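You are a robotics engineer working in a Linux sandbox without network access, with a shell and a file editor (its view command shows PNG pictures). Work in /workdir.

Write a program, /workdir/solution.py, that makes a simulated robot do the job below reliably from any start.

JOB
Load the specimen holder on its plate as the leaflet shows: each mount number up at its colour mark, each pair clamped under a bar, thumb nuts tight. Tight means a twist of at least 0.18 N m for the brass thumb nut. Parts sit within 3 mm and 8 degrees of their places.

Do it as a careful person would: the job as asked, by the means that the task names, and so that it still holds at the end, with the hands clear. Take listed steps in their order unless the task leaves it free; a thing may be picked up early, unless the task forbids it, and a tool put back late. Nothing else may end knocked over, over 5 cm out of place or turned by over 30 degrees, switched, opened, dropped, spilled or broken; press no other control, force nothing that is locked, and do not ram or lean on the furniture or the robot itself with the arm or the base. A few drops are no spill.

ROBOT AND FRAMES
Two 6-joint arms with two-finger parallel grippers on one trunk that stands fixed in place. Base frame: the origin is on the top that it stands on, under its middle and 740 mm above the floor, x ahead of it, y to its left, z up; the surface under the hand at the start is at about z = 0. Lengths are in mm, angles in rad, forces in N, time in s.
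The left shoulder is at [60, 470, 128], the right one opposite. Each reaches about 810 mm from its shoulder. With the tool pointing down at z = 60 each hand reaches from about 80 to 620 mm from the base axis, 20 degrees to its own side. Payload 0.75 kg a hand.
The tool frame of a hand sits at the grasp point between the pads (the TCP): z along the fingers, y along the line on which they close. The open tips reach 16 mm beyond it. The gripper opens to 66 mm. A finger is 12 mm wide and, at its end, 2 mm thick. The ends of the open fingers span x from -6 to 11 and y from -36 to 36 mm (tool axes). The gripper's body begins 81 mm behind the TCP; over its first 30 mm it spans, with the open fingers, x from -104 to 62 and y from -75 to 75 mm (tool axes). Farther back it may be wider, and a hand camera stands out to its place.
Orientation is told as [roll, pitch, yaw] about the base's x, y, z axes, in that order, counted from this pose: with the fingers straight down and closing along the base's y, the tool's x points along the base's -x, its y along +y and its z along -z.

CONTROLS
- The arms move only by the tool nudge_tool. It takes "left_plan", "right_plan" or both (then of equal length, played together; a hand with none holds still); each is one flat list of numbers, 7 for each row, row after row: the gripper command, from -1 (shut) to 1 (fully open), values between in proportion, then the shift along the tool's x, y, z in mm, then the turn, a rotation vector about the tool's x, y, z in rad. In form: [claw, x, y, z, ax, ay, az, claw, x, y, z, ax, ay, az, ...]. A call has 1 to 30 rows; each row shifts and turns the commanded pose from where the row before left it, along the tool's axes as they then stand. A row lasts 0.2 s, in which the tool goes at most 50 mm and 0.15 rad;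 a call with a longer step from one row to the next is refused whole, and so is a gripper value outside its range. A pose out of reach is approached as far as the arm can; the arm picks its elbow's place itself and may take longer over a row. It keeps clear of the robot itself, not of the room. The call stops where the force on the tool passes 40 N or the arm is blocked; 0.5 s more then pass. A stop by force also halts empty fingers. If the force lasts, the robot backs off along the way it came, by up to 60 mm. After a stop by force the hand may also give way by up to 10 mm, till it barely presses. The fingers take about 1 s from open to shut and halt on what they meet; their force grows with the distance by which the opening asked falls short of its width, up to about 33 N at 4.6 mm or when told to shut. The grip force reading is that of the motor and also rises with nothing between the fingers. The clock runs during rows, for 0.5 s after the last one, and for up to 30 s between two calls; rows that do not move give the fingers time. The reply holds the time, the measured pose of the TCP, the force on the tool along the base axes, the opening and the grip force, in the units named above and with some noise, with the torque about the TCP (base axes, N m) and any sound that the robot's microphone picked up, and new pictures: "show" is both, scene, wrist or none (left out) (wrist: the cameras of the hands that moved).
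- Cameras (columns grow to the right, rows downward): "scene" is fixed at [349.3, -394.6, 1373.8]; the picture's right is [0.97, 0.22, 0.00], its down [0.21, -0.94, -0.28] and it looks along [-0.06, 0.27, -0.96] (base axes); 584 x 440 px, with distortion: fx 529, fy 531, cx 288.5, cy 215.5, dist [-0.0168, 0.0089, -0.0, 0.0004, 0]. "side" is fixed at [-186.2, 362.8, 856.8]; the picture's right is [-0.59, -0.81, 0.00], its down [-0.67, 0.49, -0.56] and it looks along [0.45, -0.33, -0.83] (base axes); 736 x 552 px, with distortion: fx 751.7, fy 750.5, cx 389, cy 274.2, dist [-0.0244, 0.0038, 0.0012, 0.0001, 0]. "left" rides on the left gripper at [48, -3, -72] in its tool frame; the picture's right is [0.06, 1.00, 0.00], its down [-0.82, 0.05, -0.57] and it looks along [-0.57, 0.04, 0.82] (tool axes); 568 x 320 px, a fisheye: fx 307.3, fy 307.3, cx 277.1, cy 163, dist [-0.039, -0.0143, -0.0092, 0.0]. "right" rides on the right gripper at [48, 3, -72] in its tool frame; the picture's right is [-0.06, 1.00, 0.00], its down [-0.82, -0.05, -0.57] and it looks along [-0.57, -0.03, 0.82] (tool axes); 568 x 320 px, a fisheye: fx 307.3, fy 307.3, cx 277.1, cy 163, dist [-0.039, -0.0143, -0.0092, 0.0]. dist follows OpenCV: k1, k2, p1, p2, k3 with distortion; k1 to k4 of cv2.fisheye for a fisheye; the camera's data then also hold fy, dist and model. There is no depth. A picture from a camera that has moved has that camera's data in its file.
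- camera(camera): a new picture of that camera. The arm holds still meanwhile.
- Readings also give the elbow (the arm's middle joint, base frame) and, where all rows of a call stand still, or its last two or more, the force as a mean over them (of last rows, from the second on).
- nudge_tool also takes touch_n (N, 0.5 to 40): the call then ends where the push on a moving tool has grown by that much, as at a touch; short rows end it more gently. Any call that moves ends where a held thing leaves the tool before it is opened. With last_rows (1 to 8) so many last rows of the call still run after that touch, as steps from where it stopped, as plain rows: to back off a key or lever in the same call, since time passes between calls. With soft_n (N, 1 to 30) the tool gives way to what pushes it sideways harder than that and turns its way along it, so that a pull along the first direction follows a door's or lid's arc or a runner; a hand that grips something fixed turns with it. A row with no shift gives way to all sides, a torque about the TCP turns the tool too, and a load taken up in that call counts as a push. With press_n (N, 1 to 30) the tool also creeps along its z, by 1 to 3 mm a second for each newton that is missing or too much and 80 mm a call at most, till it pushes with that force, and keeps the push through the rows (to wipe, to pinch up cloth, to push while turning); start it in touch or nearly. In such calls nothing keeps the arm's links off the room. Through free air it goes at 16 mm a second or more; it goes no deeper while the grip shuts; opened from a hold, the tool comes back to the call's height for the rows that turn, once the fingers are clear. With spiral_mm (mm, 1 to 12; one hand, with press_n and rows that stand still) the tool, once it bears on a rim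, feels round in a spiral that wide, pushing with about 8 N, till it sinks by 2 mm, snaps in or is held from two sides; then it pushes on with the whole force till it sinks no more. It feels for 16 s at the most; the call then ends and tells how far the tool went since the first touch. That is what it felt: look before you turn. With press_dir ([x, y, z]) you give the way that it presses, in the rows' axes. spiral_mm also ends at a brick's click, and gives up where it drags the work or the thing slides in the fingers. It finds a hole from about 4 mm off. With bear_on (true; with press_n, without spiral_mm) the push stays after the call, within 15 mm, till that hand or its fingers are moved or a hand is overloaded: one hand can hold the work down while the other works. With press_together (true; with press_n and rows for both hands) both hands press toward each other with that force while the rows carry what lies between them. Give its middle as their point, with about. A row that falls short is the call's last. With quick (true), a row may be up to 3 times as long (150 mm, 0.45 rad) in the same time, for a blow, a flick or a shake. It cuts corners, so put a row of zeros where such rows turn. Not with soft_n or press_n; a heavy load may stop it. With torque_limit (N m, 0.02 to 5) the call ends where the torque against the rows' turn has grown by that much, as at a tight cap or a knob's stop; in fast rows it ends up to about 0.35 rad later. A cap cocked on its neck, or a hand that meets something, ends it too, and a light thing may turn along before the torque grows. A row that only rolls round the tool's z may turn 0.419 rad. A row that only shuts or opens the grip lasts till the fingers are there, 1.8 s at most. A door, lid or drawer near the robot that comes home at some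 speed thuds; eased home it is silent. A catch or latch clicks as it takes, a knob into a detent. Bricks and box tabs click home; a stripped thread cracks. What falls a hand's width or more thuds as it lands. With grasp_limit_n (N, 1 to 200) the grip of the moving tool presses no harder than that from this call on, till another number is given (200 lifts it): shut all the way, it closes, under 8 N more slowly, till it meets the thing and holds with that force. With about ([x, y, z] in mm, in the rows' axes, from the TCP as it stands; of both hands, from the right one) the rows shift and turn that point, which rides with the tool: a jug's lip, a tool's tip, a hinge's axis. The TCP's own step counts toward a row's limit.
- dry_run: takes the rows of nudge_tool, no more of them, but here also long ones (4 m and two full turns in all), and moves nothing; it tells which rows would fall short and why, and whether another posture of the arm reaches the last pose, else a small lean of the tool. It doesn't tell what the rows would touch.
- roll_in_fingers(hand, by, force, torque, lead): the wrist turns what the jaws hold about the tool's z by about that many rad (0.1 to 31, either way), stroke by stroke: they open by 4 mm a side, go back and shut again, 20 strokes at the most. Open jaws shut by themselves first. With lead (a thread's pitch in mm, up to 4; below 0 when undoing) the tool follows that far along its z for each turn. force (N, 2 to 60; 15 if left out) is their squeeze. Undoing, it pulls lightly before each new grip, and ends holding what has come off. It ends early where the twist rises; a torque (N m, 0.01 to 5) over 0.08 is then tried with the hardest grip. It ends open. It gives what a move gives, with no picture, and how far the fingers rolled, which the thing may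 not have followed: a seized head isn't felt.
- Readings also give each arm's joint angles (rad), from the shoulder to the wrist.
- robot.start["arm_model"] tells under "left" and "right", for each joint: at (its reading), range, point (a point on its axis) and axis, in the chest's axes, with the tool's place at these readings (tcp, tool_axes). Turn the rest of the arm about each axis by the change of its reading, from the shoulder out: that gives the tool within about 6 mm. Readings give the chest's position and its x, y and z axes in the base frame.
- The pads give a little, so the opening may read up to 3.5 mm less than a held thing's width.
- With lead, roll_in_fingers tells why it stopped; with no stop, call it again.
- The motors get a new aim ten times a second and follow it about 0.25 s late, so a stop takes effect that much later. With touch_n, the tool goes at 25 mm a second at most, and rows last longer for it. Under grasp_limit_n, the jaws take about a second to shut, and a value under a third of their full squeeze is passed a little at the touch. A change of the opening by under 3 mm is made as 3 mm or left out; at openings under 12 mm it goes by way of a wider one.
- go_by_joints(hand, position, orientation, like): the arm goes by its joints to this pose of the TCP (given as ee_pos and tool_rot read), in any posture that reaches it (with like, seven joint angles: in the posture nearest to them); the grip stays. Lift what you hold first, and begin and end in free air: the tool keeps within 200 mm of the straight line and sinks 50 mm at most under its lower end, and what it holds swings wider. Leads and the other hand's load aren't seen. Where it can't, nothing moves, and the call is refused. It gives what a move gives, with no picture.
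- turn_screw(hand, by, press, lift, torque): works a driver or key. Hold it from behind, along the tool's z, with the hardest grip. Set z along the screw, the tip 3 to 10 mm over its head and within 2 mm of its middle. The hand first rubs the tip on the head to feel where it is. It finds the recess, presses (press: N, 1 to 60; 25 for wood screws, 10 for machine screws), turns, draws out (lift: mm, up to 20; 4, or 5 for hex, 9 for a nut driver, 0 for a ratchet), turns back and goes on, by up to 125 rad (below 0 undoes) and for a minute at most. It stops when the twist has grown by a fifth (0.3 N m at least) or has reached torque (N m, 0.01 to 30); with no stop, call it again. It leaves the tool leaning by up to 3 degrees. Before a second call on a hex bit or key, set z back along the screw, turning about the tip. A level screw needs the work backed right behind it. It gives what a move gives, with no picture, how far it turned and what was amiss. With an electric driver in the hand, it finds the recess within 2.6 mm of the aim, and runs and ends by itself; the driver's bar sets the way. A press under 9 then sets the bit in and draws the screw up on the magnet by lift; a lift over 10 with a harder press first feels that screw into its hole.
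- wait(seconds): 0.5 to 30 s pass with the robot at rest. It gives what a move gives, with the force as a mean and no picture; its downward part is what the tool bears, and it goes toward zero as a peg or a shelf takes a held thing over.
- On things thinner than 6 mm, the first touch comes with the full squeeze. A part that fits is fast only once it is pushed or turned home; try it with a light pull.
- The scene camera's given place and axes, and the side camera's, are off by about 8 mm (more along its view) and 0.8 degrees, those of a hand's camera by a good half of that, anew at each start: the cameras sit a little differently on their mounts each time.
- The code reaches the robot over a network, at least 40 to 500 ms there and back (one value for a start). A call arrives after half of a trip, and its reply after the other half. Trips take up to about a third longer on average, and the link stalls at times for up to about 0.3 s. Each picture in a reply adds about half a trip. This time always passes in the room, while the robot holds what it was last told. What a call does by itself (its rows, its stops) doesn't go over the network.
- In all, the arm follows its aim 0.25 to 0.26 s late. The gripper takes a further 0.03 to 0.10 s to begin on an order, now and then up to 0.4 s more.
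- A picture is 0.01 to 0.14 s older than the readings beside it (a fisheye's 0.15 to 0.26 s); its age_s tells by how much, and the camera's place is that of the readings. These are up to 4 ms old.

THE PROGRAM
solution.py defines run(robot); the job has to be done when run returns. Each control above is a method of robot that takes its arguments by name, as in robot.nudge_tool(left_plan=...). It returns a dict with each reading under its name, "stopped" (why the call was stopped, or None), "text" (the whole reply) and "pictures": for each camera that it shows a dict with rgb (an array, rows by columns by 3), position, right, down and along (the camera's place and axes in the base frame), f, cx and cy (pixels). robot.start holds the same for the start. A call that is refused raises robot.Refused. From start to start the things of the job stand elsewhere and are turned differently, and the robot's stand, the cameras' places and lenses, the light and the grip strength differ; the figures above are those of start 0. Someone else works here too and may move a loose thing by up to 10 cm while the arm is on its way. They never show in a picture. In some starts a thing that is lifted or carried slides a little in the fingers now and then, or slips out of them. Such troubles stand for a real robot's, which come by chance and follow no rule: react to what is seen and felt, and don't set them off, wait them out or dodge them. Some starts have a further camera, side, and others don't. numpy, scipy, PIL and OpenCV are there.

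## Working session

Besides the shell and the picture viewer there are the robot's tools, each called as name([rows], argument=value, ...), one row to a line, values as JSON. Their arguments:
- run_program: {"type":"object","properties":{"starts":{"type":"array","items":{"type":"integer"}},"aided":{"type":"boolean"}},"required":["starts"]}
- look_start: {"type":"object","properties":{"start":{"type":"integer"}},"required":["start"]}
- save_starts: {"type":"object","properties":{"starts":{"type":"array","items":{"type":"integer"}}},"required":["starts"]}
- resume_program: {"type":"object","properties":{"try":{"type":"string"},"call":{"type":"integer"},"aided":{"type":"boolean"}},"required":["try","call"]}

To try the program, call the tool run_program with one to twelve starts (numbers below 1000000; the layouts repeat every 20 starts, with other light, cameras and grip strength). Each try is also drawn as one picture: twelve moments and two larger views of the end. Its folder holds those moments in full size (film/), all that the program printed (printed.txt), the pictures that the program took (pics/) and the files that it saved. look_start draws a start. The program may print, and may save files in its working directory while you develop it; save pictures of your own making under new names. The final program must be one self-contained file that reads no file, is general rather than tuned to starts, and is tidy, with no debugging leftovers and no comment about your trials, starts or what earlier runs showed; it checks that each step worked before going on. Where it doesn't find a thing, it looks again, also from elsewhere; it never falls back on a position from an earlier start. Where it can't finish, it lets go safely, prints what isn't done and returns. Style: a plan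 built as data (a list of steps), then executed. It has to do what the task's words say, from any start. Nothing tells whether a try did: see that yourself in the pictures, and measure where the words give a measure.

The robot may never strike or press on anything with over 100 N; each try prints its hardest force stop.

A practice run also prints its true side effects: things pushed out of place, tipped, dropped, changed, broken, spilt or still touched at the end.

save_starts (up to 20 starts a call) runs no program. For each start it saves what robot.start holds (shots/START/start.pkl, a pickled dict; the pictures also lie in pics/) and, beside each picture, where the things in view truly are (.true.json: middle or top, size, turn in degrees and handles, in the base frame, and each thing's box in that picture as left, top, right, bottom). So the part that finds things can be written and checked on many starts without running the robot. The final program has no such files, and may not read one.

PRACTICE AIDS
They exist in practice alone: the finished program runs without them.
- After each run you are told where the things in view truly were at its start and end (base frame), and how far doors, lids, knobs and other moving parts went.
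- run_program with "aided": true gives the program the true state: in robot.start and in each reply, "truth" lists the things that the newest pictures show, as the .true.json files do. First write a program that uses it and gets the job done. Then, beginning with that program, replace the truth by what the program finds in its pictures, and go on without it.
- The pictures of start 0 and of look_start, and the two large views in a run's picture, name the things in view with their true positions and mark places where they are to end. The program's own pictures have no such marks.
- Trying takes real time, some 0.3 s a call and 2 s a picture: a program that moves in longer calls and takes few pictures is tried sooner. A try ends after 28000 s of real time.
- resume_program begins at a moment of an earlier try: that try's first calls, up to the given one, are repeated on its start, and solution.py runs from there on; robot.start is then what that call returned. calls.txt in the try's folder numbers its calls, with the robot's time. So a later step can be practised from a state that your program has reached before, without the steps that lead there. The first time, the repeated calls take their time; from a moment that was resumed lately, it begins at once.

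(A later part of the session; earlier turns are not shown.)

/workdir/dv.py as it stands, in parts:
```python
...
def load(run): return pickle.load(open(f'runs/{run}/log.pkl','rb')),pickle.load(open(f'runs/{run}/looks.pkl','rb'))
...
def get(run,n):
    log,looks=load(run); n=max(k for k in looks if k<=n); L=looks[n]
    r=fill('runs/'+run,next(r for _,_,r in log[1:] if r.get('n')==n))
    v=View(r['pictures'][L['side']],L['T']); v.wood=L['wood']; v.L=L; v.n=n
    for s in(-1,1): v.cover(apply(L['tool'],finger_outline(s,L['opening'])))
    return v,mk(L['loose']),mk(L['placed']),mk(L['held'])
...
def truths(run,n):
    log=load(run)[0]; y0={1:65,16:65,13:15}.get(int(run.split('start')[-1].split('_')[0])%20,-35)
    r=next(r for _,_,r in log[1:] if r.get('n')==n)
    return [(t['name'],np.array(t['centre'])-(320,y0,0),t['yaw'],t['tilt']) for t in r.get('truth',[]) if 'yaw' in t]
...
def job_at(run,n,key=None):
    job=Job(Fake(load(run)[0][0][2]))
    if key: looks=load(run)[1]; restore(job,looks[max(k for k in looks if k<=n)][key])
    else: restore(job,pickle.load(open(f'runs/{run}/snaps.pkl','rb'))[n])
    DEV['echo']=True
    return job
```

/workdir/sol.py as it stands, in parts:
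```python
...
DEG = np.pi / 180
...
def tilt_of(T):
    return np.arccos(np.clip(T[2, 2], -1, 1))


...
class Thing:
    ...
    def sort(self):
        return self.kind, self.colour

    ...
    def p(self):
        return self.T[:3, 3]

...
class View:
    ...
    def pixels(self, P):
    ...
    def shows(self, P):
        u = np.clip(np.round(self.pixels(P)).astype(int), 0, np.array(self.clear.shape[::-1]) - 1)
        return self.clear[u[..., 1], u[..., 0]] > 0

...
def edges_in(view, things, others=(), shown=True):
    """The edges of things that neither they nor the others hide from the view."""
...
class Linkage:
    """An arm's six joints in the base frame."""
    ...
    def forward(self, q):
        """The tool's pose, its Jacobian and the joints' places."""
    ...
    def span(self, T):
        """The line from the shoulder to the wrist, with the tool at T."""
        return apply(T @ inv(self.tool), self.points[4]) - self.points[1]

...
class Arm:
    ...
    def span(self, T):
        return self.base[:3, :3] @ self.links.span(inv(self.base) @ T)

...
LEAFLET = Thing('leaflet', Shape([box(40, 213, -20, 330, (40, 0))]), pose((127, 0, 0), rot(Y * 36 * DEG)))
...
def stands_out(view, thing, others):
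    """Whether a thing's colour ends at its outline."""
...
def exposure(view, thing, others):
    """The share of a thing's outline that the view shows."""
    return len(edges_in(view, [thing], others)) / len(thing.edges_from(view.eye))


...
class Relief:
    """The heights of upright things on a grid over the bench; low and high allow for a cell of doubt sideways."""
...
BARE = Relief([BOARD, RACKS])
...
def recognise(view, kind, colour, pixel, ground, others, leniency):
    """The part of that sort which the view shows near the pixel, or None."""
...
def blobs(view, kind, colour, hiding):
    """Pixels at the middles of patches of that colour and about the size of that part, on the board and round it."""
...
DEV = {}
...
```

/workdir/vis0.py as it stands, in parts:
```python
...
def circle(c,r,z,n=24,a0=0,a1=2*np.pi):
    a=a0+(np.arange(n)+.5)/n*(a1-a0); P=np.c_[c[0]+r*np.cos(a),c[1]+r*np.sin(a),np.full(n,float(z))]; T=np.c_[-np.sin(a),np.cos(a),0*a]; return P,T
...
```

```bash
cd /workdir && sed -n 301,560p src/f_job.py; cat devhead.py; cat ed.py lg.sh
```

```text
        seen = self.host().at(self.host().T)
        match = align(view, seen, self.others(self.host()), spread(1.5, np.array([0.4, 0.4, 1])))
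        log('   host', match.hits, round(match.share, 2), gap(seen.T, self.host().T)[:3], gap(seen.T, self.host().T)[3:] / DEG)  #dev
        return seen.T if match.share > 0.5 and match.hits > 40 else self.host().T

    def line_up(self, arm, step):
        """Brings the held part close over its seat, and tells where that is."""
        part, how = self.held, HANDLING[self.held.kind]
        seat = self.host().T @ step.seat
        nearly_home = shifted(seat, 2 * Z)  # from there it may be left to sink by itself
        offset = self.placing(arm, part, self.hold, nearly_home, how.turns, wrist=-SWING * (part.kind == 'nut'))[1]
        if offset is None:
            raise Trouble('the hand has no room at its seat')
        above = max(how.entry + 12, PLATE_TOP + STUD_TOP + 16 + how.foot - seat[2, 3] if self.placed else 0)
        view = self.carry(arm, shifted(seat @ offset, Z * above))
        for attempt in range(3):
            goal = self.sight_host(view) @ step.seat @ offset
            if np.linalg.norm(self.miss(arm, goal)[:2]) < 3 and self.miss(arm, goal)[2] < how.entry + 15:
                break
            arm.settle(shifted(goal, Z * self.miss(arm, goal)[2]) @ inv(self.hold), 2.5)
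            arm.move(shifted(goal, Z * (how.entry + 11)) @ inv(self.hold), pace=10)
            view = self.look(arm)
        return goal

    def miss(self, arm, goal):
        return gap(arm.tool @ self.hold, goal)

    def lower(self, arm, goal, height, trust=0.0):
        """Takes the held part to that height over the goal, and tells by how much it stays higher."""
        arm.move(shifted(goal, Z * height) @ inv(self.hold), pace=5, trust=trust)
        log('   lower', height, self.miss(arm, goal)[:3], self.miss(arm, goal)[3:] / DEG, arm.reply[arm.side + '_ft_force'])  #dev
        return self.miss(arm, goal)[2] - height

    def approach(self, arm, goal):
        """Lowers the held part to just over the mouth of its seat, in steps that each correct the one before."""
        entry = HANDLING[self.held.kind].entry
        for height in (8, 5.5, 3.5, 2.5, 2):
            if self.lower(arm, goal, entry + height, 0.5) > 4 + height:
                raise Trouble('something is in the way at its seat')
            if height < 4 and np.linalg.norm(self.miss(arm, goal)[:2]) < 0.8:
                break

    def slide_in(self, arm, goal):
        """Slides the held part into its seat, with a wiggle where it catches, and tells if it got home."""
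        entry = HANDLING[self.held.kind].entry
        for height in (entry - 5, -4):
            lag = self.lower(arm, goal, height)
            for radius in (2, 3.5, 5):
                if lag < (3 if height > 0 else 5.5):
                    break
                arm.wiggle(radius)
                lag = self.miss(arm, goal)[2] - height
                log('   wiggled', radius, self.miss(arm, goal)[:3], arm.reply[arm.side + '_ft_force'])  #dev
            if lag > (3.5 if height > 0 else 6.5):
                return False
        return True

    def start_thread(self, arm, goal):
        """Sets the held nut on its stud and turns it, and tells if the thread drew it down."""
        self.lower(arm, goal, HANDLING['nut'].entry - 2.5)
        before = self.miss(arm, goal)[2]
        arm.roll(SWING)
        miss = self.miss(arm, goal)
        log('   first', before, miss[:3], arm.reply[arm.side + '_ft_force'], arm.twist, truth(self.held))  #dev
        if before - miss[2] > 0.5 and np.linalg.norm(miss[:2]) < 2.5:
            return True
        arm.roll(-SWING)
        return False

    def put(self, step):
        """Gets a part and puts it into its seat."""
        arm = self.fetch(step)
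        kind = self.held.kind
        for attempt in range(4):
            goal = self.line_up(arm, step)
            self.approach(arm, goal)
            if self.start_thread(arm, goal) if kind == 'nut' else self.slide_in(arm, goal):
                break
            arm.move(shifted(arm.tool, Z * (HANDLING[kind].entry + 14 - self.miss(arm, goal)[2])), pace=8)
        else:
            raise Trouble('it does not go into its seat')
        part = self.held
        part.T, self.held = self.host().T @ shifted(step.seat, Z * STARTED * (kind == 'nut')), None
        self.placed.append(part)
        self.let_go(arm, HANDLING[kind].width)
        if not self.confirm(arm, part):
            self.placed.remove(part)
            self.lost = part
            raise Trouble('it is not at its place')
        return part

    def sits(self, view, part):
        """Where the view shows a placed part, if that is at its place."""
        others = self.others(part)
        place = part.T if part.kind == 'disc' else self.sight_host(view) @ inv(self.host().T) @ part.T
        seen = part.at(place)
        match = align(view, seen, others, spread(2, np.array([2, 2, 5])))
        off = gap(seen.T, place)
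        log(' sits', part.kind, match.hits, round(match.quality, 2), off[:3], off[3:] / DEG, truth(part))  #dev
        there = np.linalg.norm(off[:2]) < 2.5 and abs(off[2]) < 4.5 and np.linalg.norm(off[3:]) < 6.5 * DEG
        upside_down = part.kind == 'mount' and is_reversed(view, seen, others)
        return seen.T if match.quality > 0.5 and there and has_colour(view, seen, others) and not upside_down else None

    def confirm(self, arm, part):
        """Whether a placed part is at its place, by looks from other sides if need be."""
        for yaw in (None, 0, -90, 90):
            if yaw is None or self.visit(arm, gaze(part.p, 70, yaw * DEG)):
                seen = self.sits(self.look(arm), part)
                if seen is not None:
                    part.T = flat((*seen[:2, 3], PLATE_TOP), yaw_of(seen)) if part.kind == 'disc' else part.T
                    return True
        return False

    # -- tightening

    def regrip(self, arm, nut, spot):
        """Opens the fingers round a nut on its stud, winds the wrist back and takes the nut again at a spot of the pads."""
        how = HANDLING['nut']
        arm.set_grip(how.width + 9)
        around = lambda spot: hand_pose(nut + Z * how.grip, yaw_of(arm.tool) + np.pi) @ pose(-spot)
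        if np.linalg.norm(gap(around(ON_AXIS), arm.tool)[:2]) > 3:
            arm.move(around(ON_AXIS), pace=8)
        arm.roll(-SWING)
        T = around(spot)
        arm.move(T, pace=8)
        arm.settle(T, 1.3)
        log('   regrip', gap(arm.tool, T)[:3])  #dev
        arm.set_grip(0)
        if not -4 < arm.opening - how.width < 2:
            raise Trouble('the fingers did not close on the nut')

    def run_down(self, arm, free):
        """Turns the gripped nut as far as the wrist goes, and tells if it came to a stop before that.

        The twists of the nut running free are gathered in free, as the wrist's own friction.
        """
        twist = 0.0
        for _ in range(60):
            arm.roll(min(arm.wrist + (0.1 if twist > SEATED else 0.41), SWING))
            twist = arm.twist - np.median(free)
            free += [arm.twist] * bool(twist < SEATED)
            if twist > FIRM or arm.wrist > SWING - 0.1:
                log('   run down', round(arm.wrist, 2), round(twist, 2), round(np.median(free), 3), arm.reply[arm.side + '_ft_force'], arm.opening, arm.reply[arm.side + '_grasp_force'])  #dev
                return twist > FIRM
        raise Trouble('the wrist does not turn')

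    def wrench(self, arm, friction):
        """Twists the gripped nut till the twist grows no more or the pads wander, and tells the most it was."""
        twists, start = [], arm.tool
        while len(twists) < 12 and np.linalg.norm(gap(arm.tool, start)[:2]) < 2.5:
            arm.roll(arm.wrist + (0.08 if twists else 0.18))
            twists.append(arm.twist - friction)
            if max(twists) > FIRM and np.argmax(twists) < len(twists) - 2:
                break
        log('   wrench', np.array(twists), gap(arm.tool, start)[:3] @ arm.tool[:3, :3], arm.reply[arm.side + '_ft_force'], arm.opening)  #dev
        return max(twists)

    def tighten(self, step):
        """Turns a nut down stroke by stroke, and then takes it anew and twists it till it has often enough been tight."""
        seat = self.host().T @ step.seat
        nut = min(self.placed, key=lambda part: np.linalg.norm(part.p - seat[:3, 3]))
        ways = [(*self.placing(arm, nut, STRAIGHT['nut'], seat, 15, wrist=-SWING), arm) for arm in self.arms.values()]
        _, offset, arm = min(ways, key=lambda way: way[0] + 20 * (way[2].side not in self.busy))
        if offset is None:
            raise Trouble('the hand has no room at the nut')
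        arm.grip = HANDLING['nut'].width + 9
        self.travel(arm, shifted(nut.T @ offset, 32 * Z) @ inv(STRAIGHT['nut']))
        there = (self.sight_host(self.look(arm)) @ step.seat)[:3, 3]
        arm.settle(shifted(arm.tool, (there - apply(arm.tool, PAD)) * (1, 1, 0)), 2)
        free, peaks, seated = [0.03], [], False
        for _ in range(22):
            self.regrip(arm, there + Z * (nut.p[2] - seat[2, 3]), MID_PAD if seated else ON_AXIS)
            if seated:
                peaks.append(self.wrench(arm, np.median(free)))
                seated = max(peaks[-2:]) > FIRM
            else:
                seated = self.run_down(arm, free)
            log('     ', round(nut.p[2] - seat[2, 3], 1), truth(nut))  #dev
            nut.T = shifted(nut.T, -Z * min(PITCH * (arm.wrist + SWING) / (2 * np.pi), nut.p[2] - seat[2, 3]))
            if sum(peak > TIGHT + 0.03 for peak in peaks) > 2 or sum(peak > FIRM for peak in peaks) > 7:
                break
        self.let_go(arm, HANDLING['nut'].width)
        if max(peaks, default=0) < TIGHT:
            raise Trouble('the nut does not get tight')
        nut.T = seat
        if not self.confirm(arm, nut):
            raise Trouble('the nut is not down on its bar')
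        return nut

    # -- the whole job

    def recover(self):
        """Frees the hand after trouble: it draws back, and puts down what it still holds."""
        for arm in [self.arms[side] for side in self.busy]:
            arm.back_off(arm.grip if self.held or arm.opening < 5 else min(OPEN, arm.opening + 9))
            for attempt in range(3):
                if self.held:
                    with suppress(Trouble):
                        self.check_grip(arm)
                        self.held.T = arm.tool @ self.hold
                        spot = self.stopover(arm, self.held, self.hold)[1]
                        if spot is not None:
                            self.set_down(arm, spot)
            if self.held:
                self.abandon(arm)

    def abandon(self, arm):
        """Lowers the held part onto whatever is under it, and leaves it there."""
        part, self.held = self.held, None
        with suppress(Trouble):
            for _ in range(60):
                goal = shifted(arm.tool, -4 * Z)
                arm.move(goal, trust=0)
                if arm.tool[2, 3] > goal[2, 3] + 3:
                    break
        self.lost = part.at(arm.tool @ self.hold)
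        arm.back_off(width_of(part, self.hold) + 9)

    def to_do(self):
        return [step for step in PLAN if step.name not in self.done]

    def run(self):
        failures = Counter()
        try:
            self.get_bearings()
            while self.to_do() and failures[self.to_do()[0]] < 4:
                step = self.to_do()[0]
                log('STEP', step.name); mark(self)  #dev
                try:
                    self.done[step.name] = getattr(self, step.action)(step)
                    self.leniency = 0.0
                except Trouble as trouble:
                    print(f'{step.name}: {trouble}')
                    log('TROUBLE', trouble, self.lost and (self.lost.p, truth(self.lost)))  #dev
                    failures[step] += 1
                    self.recover()
        except Trouble as trouble:
            print(trouble)
        for side in sorted(self.busy):
            with suppress(Trouble):
                self.park(self.arms[side])
        for step in self.to_do():
            print('Not done:', step.name)


def run(robot):
    Job(robot).run()


# ================================================================ development harness
import os, sys, pickle, time, traceback, copy
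sys.path.insert(0, '/workdir')
from rec import Recorder
np.set_printoptions(precision=2, suppress=True, linewidth=250, legacy='1.25')
DEV = {}
def log(*a):
    if 'f' in DEV: print('[%d %.0f]' % (DEV['R'].n, next((l[2]['clock'] for l in DEV['R'].log[::-1] if l[2].get('clock')), 0)), *a, file=DEV['f'], flush=True)
    elif DEV.get('echo'): print(*a)
def truth(part):
    R = DEV.get('R'); T = R and R.truth
    if not T: return ''
    y0 = {1: 65, 16: 65, 13: 15}.get(int(os.getcwd().split('start')[-1].split('_')[0]) % 20, -35)
    key = {'mount': part.colour + ' bolt', 'bar': 'clamp bar'}.get(part.kind, part.kind)
    c = [(np.array(t['centre']) - (320, y0, 0), t['yaw'], t['tilt']) for t in T if key in t['name']]
    return ('true', *min(c, key=lambda t: np.linalg.norm(t[0][:2] - part.p[:2]))) if c else 'no truth'
def true_gap(part, tool):
    t = truth(part)
    return ('true-hold', (t[1] - part.p) @ tool[:3, :3], t[3]) if isinstance(t, tuple) else ''
def freeze(x):
    if isinstance(x, Thing): return ('THING', x.kind, x.colour, x.T.copy(), x.score, {k: v for k, v in x.__dict__.items() if k not in ('kind', 'colour', 'T', 'score', 'shape')})
    if isinstance(x, list): return [freeze(t) for t in x]
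    return copy.copy(x)
def thaw(x):
    if isinstance(x, tuple) and x and isinstance(x[0], str) and x[0] == 'THING':
        t = Thing(x[1], SHAPES[x[1]], x[3], x[2], x[4]); t.__dict__.update(x[5]); return t
    if isinstance(x, list): return [thaw(t) for t in x]
    return x
def snapshot(job):
    done = {k: job.placed.index(v) for k, v in job.done.items()}
    arms = {s: {k: freeze(v) for k, v in a.__dict__.items() if k not in ('robot', 'links', 'reply')} for s, a in job.arms.items()}
    return dict(arms=arms, job={k: freeze(v) for k, v in job.__dict__.items() if k not in ('robot', 'arms', 'done')}, done=done)
def restore(job, snap):
    for s, d in snap['arms'].items(): job.arms[s].__dict__.update({k: thaw(v) for k, v in d.items()})
    job.__dict__.update({k: thaw(v) for k, v in snap['job'].items()})
    job.done = {k: job.placed[i] for k, i in snap.get('done', {}).items()}
def mark(job):
    if 'f' in DEV: DEV.setdefault('snaps', {})[DEV['R'].n] = snapshot(job); log('MARK')
real_look = Station.look
def dev_look(self, arm, *a, **k):
    before = snapshot(self) if 'f' in DEV else None
    view = real_look(self, arm, *a, **k)
    if 'f' in DEV:
        copy = lambda ts: [(t.kind, t.colour, t.T.copy(), t.score) for t in ts if t]
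        DEV.setdefault('looks', {})[DEV['R'].n] = dict(side=arm.side, T=view.T, tool=arm.tool, q=arm.q, opening=arm.opening, wood=view.wood,
            loose=copy(self.loose), placed=copy(self.placed), held=copy([self.held]), sighted=arm.sightings[-1][1] if arm.sightings else None, before=before, after=snapshot(self))
    return view
Station.look = dev_look
real_send = Arm.send
def dev_send(self, steps):
    job, rng = DEV.get('job'), DEV.get('rng')
    if rng and job.held and self.grip == 0 and len(steps) >= 12 and np.abs(np.array(steps)[:, :3]).sum() > 80 and rng.random() < DEV['p'].get(job.held.kind, 0) and DEV['drops'][len(job.done)] < DEV['most']:
        DEV['drops'][len(job.done)] += 1
        k = int(min(rng.integers(5, max(6, len(steps) - 2)), rng.integers(8, 27)))
        plan = [float(v) for i, step in enumerate(steps[:k + 2]) for v in (-1 if i < k else 2 * (width_of(job.held, job.hold) + 7) / OPEN - 1, *step)]
        self.robot.nudge_tool(**{self.side + '_plan': plan})
        self.read(self.robot.nudge_tool(**{self.side + '_plan': [-1, 0, 0, 0, 0, 0, 0] * 2}))
        self.aim = self.q.copy(); log('DROP', job.held.kind, (self.tool @ job.hold)[:3, 3])
        raise Trouble('injected drop')
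    real_send(self, steps)
Arm.send = dev_send
def run(robot):
    DEV['R'] = R = Recorder(robot); DEV['f'] = open('out.txt', 'w')
    try:
        if robot.start.get('clock', 1) > 0:
            old, n = open('/workdir/resume.txt').read().split()
            R.start = pickle.load(open(f'/workdir/runs/{old}/log.pkl', 'rb'))[0][2]; R.log[0] = ('start', {}, R.start); R.n = int(n)
            job = Job(R); restore(job, pickle.load(open(f'/workdir/runs/{old}/snaps.pkl', 'rb'))[int(n)]); Job.get_bearings = lambda s: None
        else:
            job = Job(R)
        DEV['job'] = job; number = int(os.getcwd().split('start')[-1].split('_')[0])
        if 1000 <= number < 5000:
            DEV['rng'] = np.random.default_rng(number); PLAN[:] = [s for s in PLAN if s.action == 'put'][:[13, 10, 7, 13][number // 1000 - 1]]
            DEV['p'] = [dict(disc=.6, mount=.4, bar=.7, nut=.7), dict(bar=1), dict(mount=1), dict(nut=1)][number // 1000 - 1]
            DEV['most'] = 2 if number // 1000 in (2, 4) else 1; DEV['drops'] = Counter()
        if os.path.exists('/workdir/exp/now.py'): exec(open('/workdir/exp/now.py').read(), globals()); experiment(job)
        else: job.run()
    except Exception:
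        log(traceback.format_exc()); print(traceback.format_exc()[-400:])
    finally:
        R.save(); pickle.dump(DEV.get('looks'), open('looks.pkl', 'wb')); pickle.dump(DEV.get('snaps'), open('snaps.pkl', 'wb')); log('END cpu', round(time.process_time()))
def sub(path, a, b, n=1):
    s=open(path).read(); assert s.count(a)>=1, (path,a); assert n!=1 or s.count(a)==1,(path,a,s.count(a)); open(path,'w').write(s.replace(a,b))
def between(path, a, b, new):
    s=open(path).read(); i=s.index(a); j=s.index(b,i) if b else len(s); open(path,'w').write(s[:i]+new+s[j:])
A,B,C,D,E,F=['/workdir/src/'+n for n in ('a_geom.py','b_view.py','c_arm.py','d_parts.py','e_station.py','f_job.py')]
#!/bin/bash
# lg.sh RUN FROM TO : log lines between two call numbers
awk -v a=$2 -v b=$3 '{n=substr($1,2)+0; if ($1 !~ /^\[/ || (n>=a && n<=b)) print}' runs/$1/out.txt | grep '^\[' | cut -c1-${4:-170} | sed 's/array//g; s/  */ /g'
```

```bash
cd /workdir && ls runs | tail -12; grep -n "TROUBLE\|DROP\|STEP" runs/038_start3002/out.txt | cut -c1-200 | tail -14; echo; grep -n "TROUBLE\|DROP\|STEP" runs/038_start1014/out.txt | cut -c1-200 | tail -14; cat n26.py dv.py t6.py pics.py n15.py
```

```text
036_start4013
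036_start4014
036_start4017
037_start4014
038_start1003
038_start1014
038_start1015
038_start3002
038_start3005
038_start3010
038_start3012
038_start3018
133:[107 256] STEP red mount 2 into its pocket
184:[153 370] STEP green mount 1 into its pocket
198:[163 389] DROP mount [ 14.45 -88.53  85.8 ]
199:[163 389] TROUBLE injected drop None
200:[165 392] STEP green mount 1 into its pocket
230:[187 432] STEP green mount 2 into its pocket
238:[194 447] DROP mount [ 59.01 -90.23  79.75]
239:[194 447] TROUBLE injected drop None
240:[196 450] STEP green mount 2 into its pocket
367:[318 751] TROUBLE the right arm was stopped (out of reach) None
368:[319 752] STEP green mount 2 into its pocket
370:[320 753] TROUBLE the right arm was stopped (out of reach) None
371:[321 754] STEP green mount 2 into its pocket
373:[322 755] TROUBLE the right arm was stopped (out of reach) None

267:[207 400] STEP bar over the red pair
321:[249 507] STEP bar over the green pair
329:[256 525] DROP bar [-102.52  118.9    57.2 ]
330:[256 525] TROUBLE injected drop None
331:[258 528] STEP bar over the green pair
379:[296 635] STEP bar over the black pair
415:[330 743] DROP bar [-4.17 56.62 83.1 ]
416:[330 743] TROUBLE injected drop None
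417:[332 746] STEP bar over the black pair
556:[470 1161] TROUBLE the left arm was stopped (out of reach) None
557:[471 1162] STEP bar over the black pair
559:[472 1164] TROUBLE the left arm was stopped (out of reach) None
560:[474 1167] STEP bar over the black pair
644:[558 1415] TROUBLE the left arm was stopped (out of reach) None
from dv import *
import sys
run,lo,hi=sys.argv[1],int(sys.argv[2]),int(sys.argv[3])
for name,a,r in load(run)[0][1:]:
    for s in SIDES:
        if lo<=r.get('n',0)<=hi and s+'_plan' in a:
            P=np.array(a[s+'_plan']).reshape(-1,7)
            print(r['n'],s[0],len(P),'g',P[0,0].round(2),P[:,1:4].sum(0).round(),r[s+'_ee_pos'],r[s+'_ft_force'],np.delete(r[s+'_joint angles'],2),r[s+'_finger_gap'],[l[l.find('can:'):][:130] for l in r['text'].split('\n') if 'reach' in l], 'STOP' if r['stopped'] else '')
"""Rebuilds the view and known things of a recorded look."""
from u1 import *
from rec import fill
import functools
@functools.cache
def load(run): return pickle.load(open(f'runs/{run}/log.pkl','rb')),pickle.load(open(f'runs/{run}/looks.pkl','rb'))
def mk(ts):
    return [Thing(k,SHAPES[k],T,c,s) for k,c,T,s in ts]
def get(run,n):
    log,looks=load(run); n=max(k for k in looks if k<=n); L=looks[n]
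    r=fill('runs/'+run,next(r for _,_,r in log[1:] if r.get('n')==n))
    v=View(r['pictures'][L['side']],L['T']); v.wood=L['wood']; v.L=L; v.n=n
    for s in(-1,1): v.cover(apply(L['tool'],finger_outline(s,L['opening'])))
    return v,mk(L['loose']),mk(L['placed']),mk(L['held'])
def before(run,n):
    looks=load(run)[1]; L=looks[max(k for k in looks if k<n)]; return mk(L['loose']),mk(L['placed'])
def logs(v,P):
    r,g,b=np.moveaxis(np.log(v.sample(v.pixels(P[None]))[0]+0.003)-v.wood,-1,0); return np.c_[r-g,b-g,(r+g+b)/3]
def truths(run,n):
    log=load(run)[0]; y0={1:65,16:65,13:15}.get(int(run.split('start')[-1].split('_')[0])%20,-35)
    r=next(r for _,_,r in log[1:] if r.get('n')==n)
    return [(t['name'],np.array(t['centre'])-(320,y0,0),t['yaw'],t['tilt']) for t in r.get('truth',[]) if 'yaw' in t]
class Fake:
    def __init__(s,start): s.start=start
def job_at(run,n,key=None):
    job=Job(Fake(load(run)[0][0][2]))
    if key: looks=load(run)[1]; restore(job,looks[max(k for k in looks if k<=n)][key])
    else: restore(job,pickle.load(open(f'runs/{run}/snaps.pkl','rb'))[n])
    DEV['echo']=True
    return job
from dv import *
import sys
def show(run,n,things,scale=3):
    v=get(run,n)[0]; im=cv2.resize(v.rgb,None,fx=scale,fy=scale,interpolation=cv2.INTER_CUBIC)
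    for t in things:
        for u in v.pixels(edges_in(v,[t])[:,:3]): cv2.circle(im,tuple(np.round((u+.5)*scale-.5).astype(int)),1,(255,0,255),-1)
    return im
if __name__=='__main__':
    run=sys.argv[1]; ims=[]
    for n in sys.argv[2:]:
        v,loose,placed,held=get(run,int(n)); ims.append(show(run,int(n),loose+held,2))
    cv2.imwrite('v/m.png',np.vstack(ims)[...,::-1])
import sys, cv2
from rec import files
from mont import montage
run="runs/"+sys.argv[1]; F=files(run); ims=[]
for n in map(int,sys.argv[3:]):
    n=max(k for k in F if k<=n); i=cv2.imread(F[n]); cv2.putText(i,str(n),(3,14),0,.5,(0,255,255),1); ims.append(i)
montage(ims,int(sys.argv[2]),'v/m.png')
from dv import *
import sys
def trial(run,n,sort):
    v=get(run,n)[0]; job=job_at(run,v.n,'before'); ground=Relief(job.placed,BARE)
    tr=[t for t in truths(run,v.n) if sort[1] in t[0] and np.linalg.norm(t[1][:2])<70 and t[3]>5]
    if not tr: return
    p=tr[0][1]
    if not v.shows(p[None])[0] or np.linalg.norm(p-v.eye)>260: return
    expl=[t for t in job.placed if t.colour==sort[1]]
    bl=blobs(v,*sort,[LEAFLET]+expl); u=v.pixels(p); d=[np.linalg.norm(b-u) for b in bl]
    t=recognise(v,*sort,u,ground,job.placed,0.3)
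    print(v.n,round(np.linalg.norm(p-v.eye)),'blob',round(min(d,default=99)),t and (t.p-p,round(tilt_of(t.T)/DEG),round(t.score,2),round(exposure(v,t,job.placed),2), stands_out(v,t,job.placed)))
for run,sort,lo,hi in (('033_start3010',('mount','black'),192,330),('033_start3012',('mount','green'),128,190)):
    for n in load(run)[1]:
        if lo<n<hi: trial(run,n,sort)
```

```bash
cd /workdir && ./lg.sh 038_start3002 196 318 130 | grep -v "  look\|crossed" | head -30; cat > n27.py <<'E'
from dv import *
import sys
# for a lost part: in which looks was it in view, and what did recognise make of it
run,kind,colour,lo,hi=sys.argv[1],sys.argv[2],sys.argv[3],int(sys.argv[4]),int(sys.argv[5]); near=np.array(eval(sys.argv[6]),float)
key={'mount':colour+' bolt','bar':'clamp bar'}.get(kind,kind)
for n in load(run)[1]:
    if not lo<n<hi: continue
    tr=[t for t in truths(run,n) if key in t[0] and np.linalg.norm(t[1]-near)<25]
    if not tr: continue
    v=get(run,n)[0]; job=job_at(run,v.n,'before'); DEV['echo']=False; ground=Relief(job.placed,BARE); p=tr[0][1]
    if not v.shows(p[None])[0] or np.linalg.norm(p-v.eye)>300: continue
    expl=[t for t in job.placed if t.colour==colour]
    bl=blobs(v,kind,colour,[LEAFLET]+expl); u=v.pixels(p); d=[np.linalg.norm(b-u) for b in bl]
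    t=recognise(v,kind,colour,u,ground,job.placed,0.3)
    print(v.n,tr[0][1:],round(np.linalg.norm(p-v.eye)),u.round(),'blob',round(min(d,default=99)),t and (t.p-p,round(tilt_of(t.T)/DEG),round(t.score,2),round(exposure(v,t,job.placed),2), stands_out(v,t,job.placed)))
E
python n27.py 038_start3002 mount green 196 320 "(127,-87,25)"; python n27.py 038_start1014 bar black 332 470 "(-40,85,33)"
```

```text
[196 450] STEP green mount 2 into its pocket
[196 450] MARK
[198 453] look right 52 0.87 [ 0.2 1.75 -0.79] [-0.27 -0.11 0.14]
[200 460] look right 146 0.97 [-0.81 -0.35 0.84] [ 0.16 -0.07 0.03]
[203 471] look right 120 0.96 [-1.03 0.43 -0.28] [-0. -0.15 0.02]
[205 477] look right 81 0.88 [ 0.66 2.2 -0.9 ] [-0.37 -0.01 0.03]
[207 480] look right 84 0.94 [ 0.16 -0.71 -0.73] [ 0.06 -0.06 -0.05]
[209 483] look right 81 0.94 [-1.04 -0.74 0.24] [ 0.09 -0.15 -0.01]
[211 486] look right 74 0.96 [ 0.28 0.41 -0.24] [-0.08 -0.02 -0.04]
[213 490] look right 186 0.96 [-1.32 2.3 -0.64] [-0.24 -0.26 -0.11]
[215 494] look right 90 0.97 [-0.41 0.37 0.04] [-0.06 -0.06 0.01]
[217 498] look right 188 0.96 [-1.21 -0.01 -0.88] [ 0.01 -0.2 -0.11]
[219 501] look right 153 0.99 [-0.97 0.4 -0.59] [-0.09 -0.19 -0.05]
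[222 508] look left 98 0.85 [-0.24 0.67 0.32] [-0.09 0.02 -0.04]
[225 516] look right 71 0.97 [ 0.17 0.52 -0.11] [-0.08 -0.03 -0.01]
[227 519] look right 75 0.95 [-0.7 0.34 3.91] [ 0.3 0.04 -0.02]
[230 528] look left 194 0.94 [0.5 0.98 0.1 ] [-0.09 0.1 -0.07]
[233 534] look right 129 0.94 [-0.08 0.33 0.01] [-0.1 -0.03 -0.02]
[235 537] look right 144 0.97 [-0.48 3.18 0.37] [ 0.14 -0.03 0.04]
[238 543] look left 98 0.92 [ 0.45 -0.49 -0.16] [ 0.1 0. -0.02]
[241 551] look right 76 0.99 [ 0.08 -0.15 -0.18] [ 0.03 0.06 -0.01]
[241 551] forget nut brass [ 57.87 -388.88 19.5 ] 0.85
[243 556] look right 93 0.94 [-0.16 0.01 -0.07] [-0.05 0. -0.02]
[243 556] found nut brass [ -52.46 -341.94 19.5 ] 0 0.88
[246 565] look left 94 0.95 [-0.08 -0.4 0.17] [ 0.03 -0.01 -0.1 ]
[249 574] look right 59 0.98 [ 0.04 0.23 -0.1 ] [ 0.05 -0.04 0.04]
[252 582] look left 161 0.98 [0.06 0.62 0.18] [-0.04 0. -0.08]
[255 588] look right 118 0.96 [ 0.55 -0.82 -0.32] [0.05 0.05 0.03]
[257 595] look right 119 0.92 [-0.53 1.86 -0.01] [ 0.21 -0.09 0.19]
[259 601] look right 0 0.0 [0. 0. 0.] [0. 0. 0.]
198 (array([127., -87.,  25.]), 103.0, 121) 237 [287. 184.] blob 10 (array([-5.38, -0.12,  6.55]), 56, 0.7, 1.0, True)
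205 (array([127., -87.,  25.]), 103.0, 121) 286 [290. 174.] blob 9 None
207 (array([127., -87.,  25.]), 103.0, 121) 297 [196. 185.] blob 7 None
209 (array([127., -87.,  25.]), 103.0, 121) 237 [286.  77.] blob 4 (array([ 1.34, -0.16, -3.04]), 56, 0.54, 1.0, True)
215 (array([127., -87.,  25.]), 103.0, 121) 252 [394.  75.] blob 5 None
227 (array([127., -87.,  25.]), 103.0, 121) 297 [480.  81.] blob 4 (array([ 0.64,  2.24, -1.32]), 57, 0.61, 1.0, True)
334 (array([-40.,  85.,  33.]), 135.0, 80) 170 [323.  45.] blob 15 (array([-1.16, -0.13,  1.76]), 100, 0.44, 0.94, True)
336 (array([-40.,  85.,  33.]), 135.0, 80) 200 [327. 150.] blob 13 (array([-4.56,  2.6 , -0.31]), 29, 0.49, 1.0, True)
339 (array([-40.,  85.,  33.]), 135.0, 80) 180 [208.  61.] blob 17 None
341 (array([-40.,  85.,  33.]), 135.0, 80) 234 [266. 115.] blob 3 (array([-2.82, -0.  ,  4.2 ]), 100, 0.54, 1.0, True)
356 (array([-40.,  85.,  33.]), 135.0, 80) 287 [475. 126.] blob 13 (array([  7.62,  13.04, -13.  ]), 90, 0.55, 0.77, True)
358 (array([-40.,  85.,  33.]), 135.0, 80) 269 [487.  15.] blob 9 None
371 (array([-40.,  85.,  33.]), 135.0, 80) 277 [52. 10.] blob 24 None
```

```bash
cd /workdir && cat > crop.py <<'E'
from dv import *
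import sys
def crop(run,n,p,half=60,scale=4,things=()):
    v=get(run,n)[0]; u=v.pixels(np.array(p,float)); M=np.array([[scale,0,scale*(half-u[0])],[0,scale,scale*(half-u[1])]],float)
    im=cv2.warpAffine(v.rgb,M,(2*half*scale,)*2,flags=cv2.INTER_CUBIC)
    for t in things:
        for w in v.pixels(edges_in(v,[t])[:,:3]): cv2.circle(im,tuple(np.round(M@np.r_[w,1]).astype(int)),1,(255,0,255),-1)
    cv2.putText(im,str(v.n),(3,14),0,.5,(255,255,0),1)
    return im
if __name__=='__main__':
    rows=[]
    for a in sys.argv[1:]:
        run,p,ns=a.split(':'); rows.append(np.hstack([crop(run,int(n),eval(p),50,4) for n in ns.split(',')]))
    cv2.imwrite('v/m.png',np.vstack(rows)[...,::-1])
E
python crop.py 038_start3002:127,-87,25:198,205,209,227 038_start1014:-40,85,33:334,336,339,341
```

```text
(no output)
```

View /workdir/v/m.png

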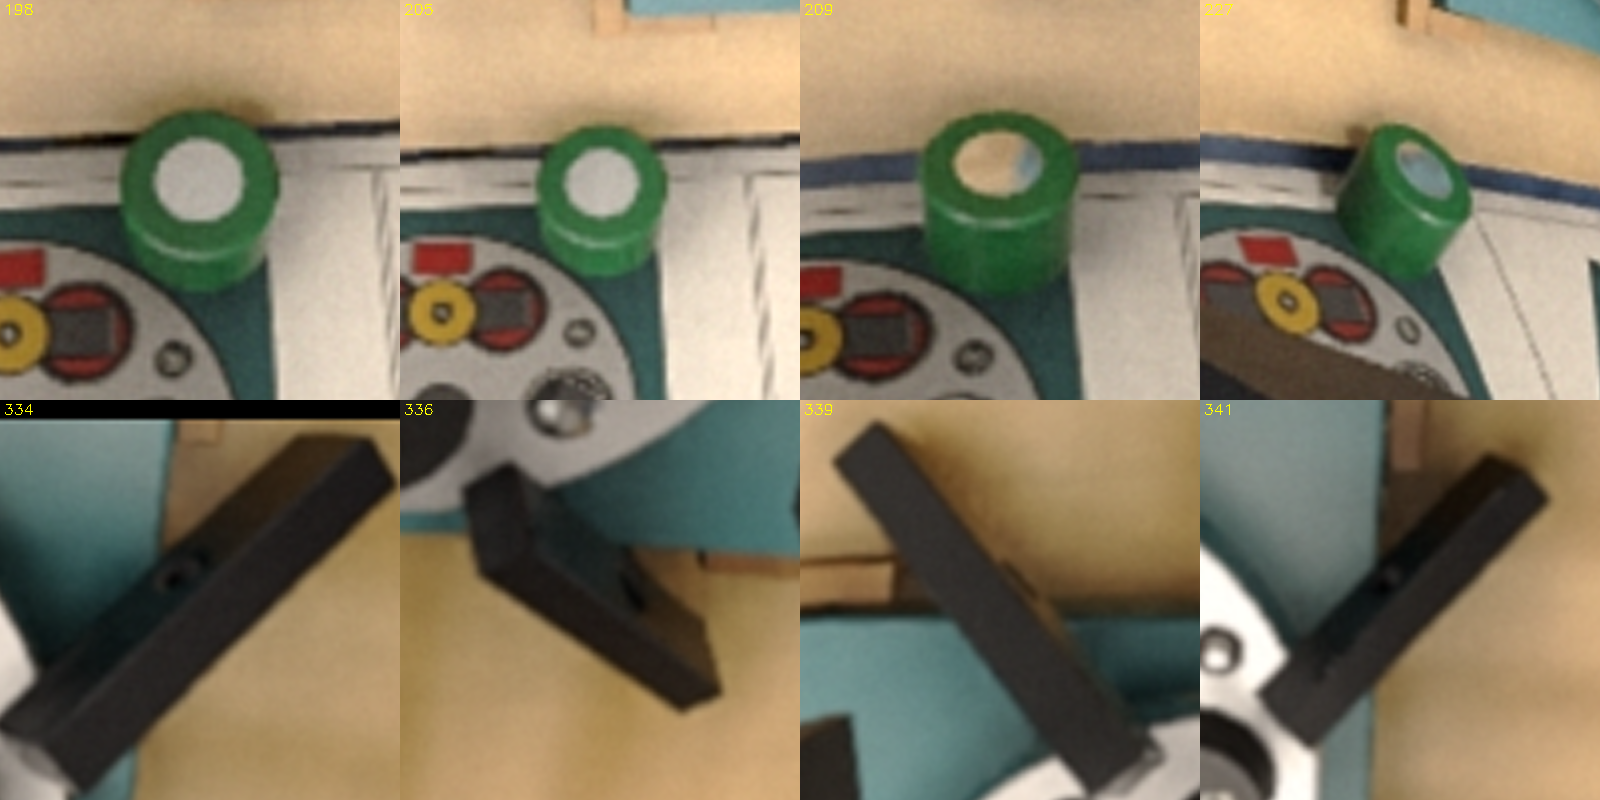

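```bash
cd /workdir && cat > n28.py <<'E'
import pickle,glob,sys,numpy as np
np.set_printoptions(precision=2,suppress=True,linewidth=200)
for d in sorted(glob.glob('runs/030_*')+glob.glob('runs/036_*')+glob.glob('runs/038_*')):
    log=pickle.load(open(d+'/log.pkl','rb')); out=[]
    for s in('left','right'):
        Q=np.array([np.delete(r[s+'_joint angles'],2) for _,a,r in log[1:] if s+'_joint angles' in r])
        out+=[Q.min(0)[:3],Q.max(0)[:3]]
    print(d[5:],*out)
print(log[0][2]['arm_model']['left']['range'])
E
python n28.py; python n26.py 038_start3002 312 320 | cut -c1-330
```

```text
030_start16 [ 0.18 -0.76  0.73] [1.49 0.89 2.54] [-0.17 -0.58  0.73] [1.49 0.83 2.34]
030_start19 [ 0.45 -0.56  0.81] [1.5  0.79 2.4 ] [ 0.15 -0.71  0.83] [1.5  0.76 2.66]
030_start20 [ 0.49 -0.56  0.78] [1.51 0.81 2.4 ] [ 0.   -0.68  0.81] [1.51 0.76 2.65]
030_start21 [ 0.02 -0.73  0.77] [1.47 0.89 2.52] [ 0.49 -0.56  0.71] [1.5  0.81 2.34]
030_start22 [ 0.46 -0.55  0.82] [1.48 0.79 2.39] [ 0.15 -0.63  0.74] [1.49 0.82 2.47]
030_start24 [ 0.48 -0.56  0.79] [1.5  0.8  2.39] [ 0.2  -0.68  0.84] [1.51 0.76 2.58]
030_start25 [ 0.48 -0.56  0.78] [1.5  0.81 2.39] [ 0.17 -0.7   0.83] [1.48 0.75 2.51]
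030_start26 [ 0.36 -0.56  0.84] [1.49 0.77 2.4 ] [ 0.34 -0.66  0.78] [1.5  0.79 2.49]
030_start27 [ 0.43 -0.55  0.79] [1.47 0.8  2.38] [ 0.3  -0.67  0.76] [1.51 0.79 2.61]
030_start28 [ 0.46 -0.56  0.82] [1.49 0.79 2.4 ] [ 0.15 -0.67  0.81] [1.49 0.76 2.57]
036_start4000 [ 0.5  -0.56  0.8 ] [1.5  0.79 2.4 ] [ 0.18 -0.68  0.78] [1.51 0.77 2.65]
036_start4001 [ 0.09 -0.73  0.84] [1.49 0.88 2.52] [ 0.38 -0.56  0.66] [1.49 0.84 2.35]
036_start4003 [ 0.27 -0.56  0.82] [1.47 0.78 2.4 ] [-0.47 -0.66  0.78] [1.48 0.77 2.59]
036_start4006 [ 0.47 -0.56  0.84] [1.49 0.76 2.4 ] [ 0.12 -0.67  0.8 ] [1.51 0.77 2.49]
036_start4009 [ 0.31 -0.56  0.74] [1.48 0.82 2.39] [-0.05 -0.69  0.81] [1.49 0.74 2.65]
036_start4013 [ 0.25 -0.65  0.71] [1.49 0.84 2.48] [ 0.34 -0.56  0.65] [1.49 0.86 2.45]
036_start4014 [ 0.22 -1.01  0.82] [1.5  0.78 2.48] [-0.63 -1.07  0.74] [1.5  0.75 2.75]
036_start4017 [ 0.48 -0.55  0.79] [1.51 0.8  2.38] [ 0.02 -0.69  0.82] [1.48 0.78 2.63]
038_start1003 [ 0.45 -0.71  0.75] [1.49 0.77 2.4 ] [ 0.33 -0.65  0.8 ] [1.49 0.78 2.62]
038_start1014 [-0.6  -1.27  0.7 ] [3.06 0.78 2.5 ] [-0.24 -1.07  0.75] [2.05 0.9  2.49]
038_start1015 [ 0.49 -0.56  0.78] [1.5  0.81 2.39] [ 0.08 -0.68  0.67] [1.51 0.79 2.49]
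038_start3002 [ 0.38 -0.55  1.06] [1.76 0.67 2.39] [-0.56 -1.22  0.78] [3.02 0.79 2.52]
038_start3005 [ 0.32 -0.56  1.06] [1.49 0.68 2.39] [ 0.33 -0.69  0.84] [1.49 0.76 2.5 ]
038_start3010 [ 0.41 -0.55  1.02] [1.51 0.72 2.37] [ 0.35 -0.61  0.7 ] [1.49 0.86 2.47]
038_start3012 [ 0.55 -0.56  1.03] [1.49 0.68 2.39] [ 0.41 -0.71  0.45] [1.5  0.97 2.52]
038_start3018 [ 0.59 -0.56  1.05] [1.5  0.69 2.38] [ 0.17 -0.65  0.74] [1.49 0.83 2.48]
[[-3.05433, 3.05433], [-1.81514, 1.22173], [0.0, 0.0], [0.03491, 3.10669], [-3.05433, 3.05433], [-1.8326, 2.19911], [-3.05433, 3.05433]]
312 r 18 g 1.0 [-107. -305.   55.] [216.2, -569.6, 164.6] [-1.2, 0.4, -1.8] [-0.56 -0.52  2.27 -0.01  1.45 -0.67] 65.8 [] 
314 r 18 g 1.0 [106. 306. -56.] [86.6, -278.0, 217.4] [-0.3, -2.1, -2.3] [ 1.47 -0.51  2.09 -0.03  1.62  1.37] 65.8 [] 
315 l 7 g 1.0 [ 61. -33.  52.] [12.9, 234.7, 169.8] [0.5, 0.2, 1.8] [ 1.76 -0.37  2.14  0.02  1.38  1.76] 65.9 [] 
317 l 7 g 1.0 [-63.  31. -58.] [76.7, 268.6, 221.5] [1.1, -0.8, -1.0] [ 1.46 -0.52  2.08  0.03  1.58  1.46] 65.9 [] 
318 r 13 g 1.0 [  72. -195.   52.] [39.2, -460.2, 168.6] [-1.2, 5.1, 1.3] [ 3.02 -1.21  2.52 -0.04  1.87  2.91] 65.8 ['can: row 10 (row 10: joint 1 at its end (1 is at the shoulder); short by 13.0 mm and 0.017 rad)'] 
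319 r 2 g 1.0 [0. 0. 0.] [39.2, -460.4, 168.5] [-0.1, 3.0, 0.5] [ 3.02 -1.21  2.52 -0.04  1.87  2.92] 65.8 [] 
320 r 25 g 1.0 [-362.  215.   26.] [40.1, -460.8, 168.2] [-0.4, 0.9, 1.2] [ 3.02 -1.22  2.52 -0.04  1.88  2.91] 65.8 ["can: row 1 (row 1: the arm would meet the robot's body; short by 3.0 mm and 0.017 rad)"] 
```

```bash
cd /workdir && cat > n28.py <<'E'
from dv import *
import glob
for d in sorted(glob.glob('runs/030_*')+glob.glob('runs/036_*')+glob.glob('runs/038_*')):
    log=pickle.load(open(d+'/log.pkl','rb')); out=[]
    for s in('left','right'):
        L=Linkage(log[0][2],s)
        Q=np.array([np.delete(r[s+'_joint angles'],2) for _,a,r in log[1:] if s+'_joint angles' in r])
        Q=np.unique(Q.round(2),axis=0)
        h=[np.hypot(*L.span(L.forward(q)[0])[:2]) for q in Q]
        out+=[np.sort(h)[:3].round()]
    print(d[5:],*out)
print(L.points)
E
python n28.py
```

```text
030_start16 [130. 197. 197.] [182. 194. 194.]
030_start19 [190. 191. 191.] [142. 146. 161.]
030_start20 [191. 191. 192.] [148. 167. 176.]
030_start21 [135. 194. 197.] [191. 194. 194.]
030_start22 [193. 194. 197.] [160. 191. 194.]
030_start24 [191. 191. 191.] [148. 185. 191.]
030_start25 [191. 191. 191.] [144. 191. 194.]
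030_start26 [188. 191. 191.] [153. 194. 194.]
030_start27 [194. 194. 194.] [150. 176. 190.]
030_start28 [191. 191. 192.] [150. 191. 194.]
036_start4000 [190. 191. 191.] [148. 167. 175.]
036_start4001 [137. 194. 197.] [191. 194. 194.]
036_start4003 [188. 191. 194.] [152. 173. 194.]
036_start4006 [188. 191. 191.] [151. 194. 194.]
036_start4009 [191. 191. 191.] [146. 157. 162.]
036_start4013 [156. 191. 191.] [178. 191. 194.]
036_start4014 [ 76.  76. 149.] [62. 62. 64.]
036_start4017 [194. 194. 194.] [146. 170. 174.]
038_start1003 [149. 188. 188.] [156. 178. 185.]
038_start1014 [12. 14. 14.] [60. 80. 92.]
038_start1015 [191. 191. 194.] [149. 174. 197.]
038_start3002 [193. 194. 197.] [28. 28. 30.]
038_start3005 [191. 191. 194.] [146. 194. 200.]
038_start3010 [194. 197. 197.] [164. 194. 197.]
038_start3012 [191. 193. 194.] [141. 197. 197.]
038_start3018 [191. 194. 194.] [156. 191. 194.]
[[  60.  -469.9   80.1]
 [  60.  -469.9  128.1]
 [ 122.5 -498.2  426.2]
 [ 304.5 -580.5  417.2]
 [ 395.5 -621.7  412.7]
 [ 392.8 -620.6  308. ]]
```

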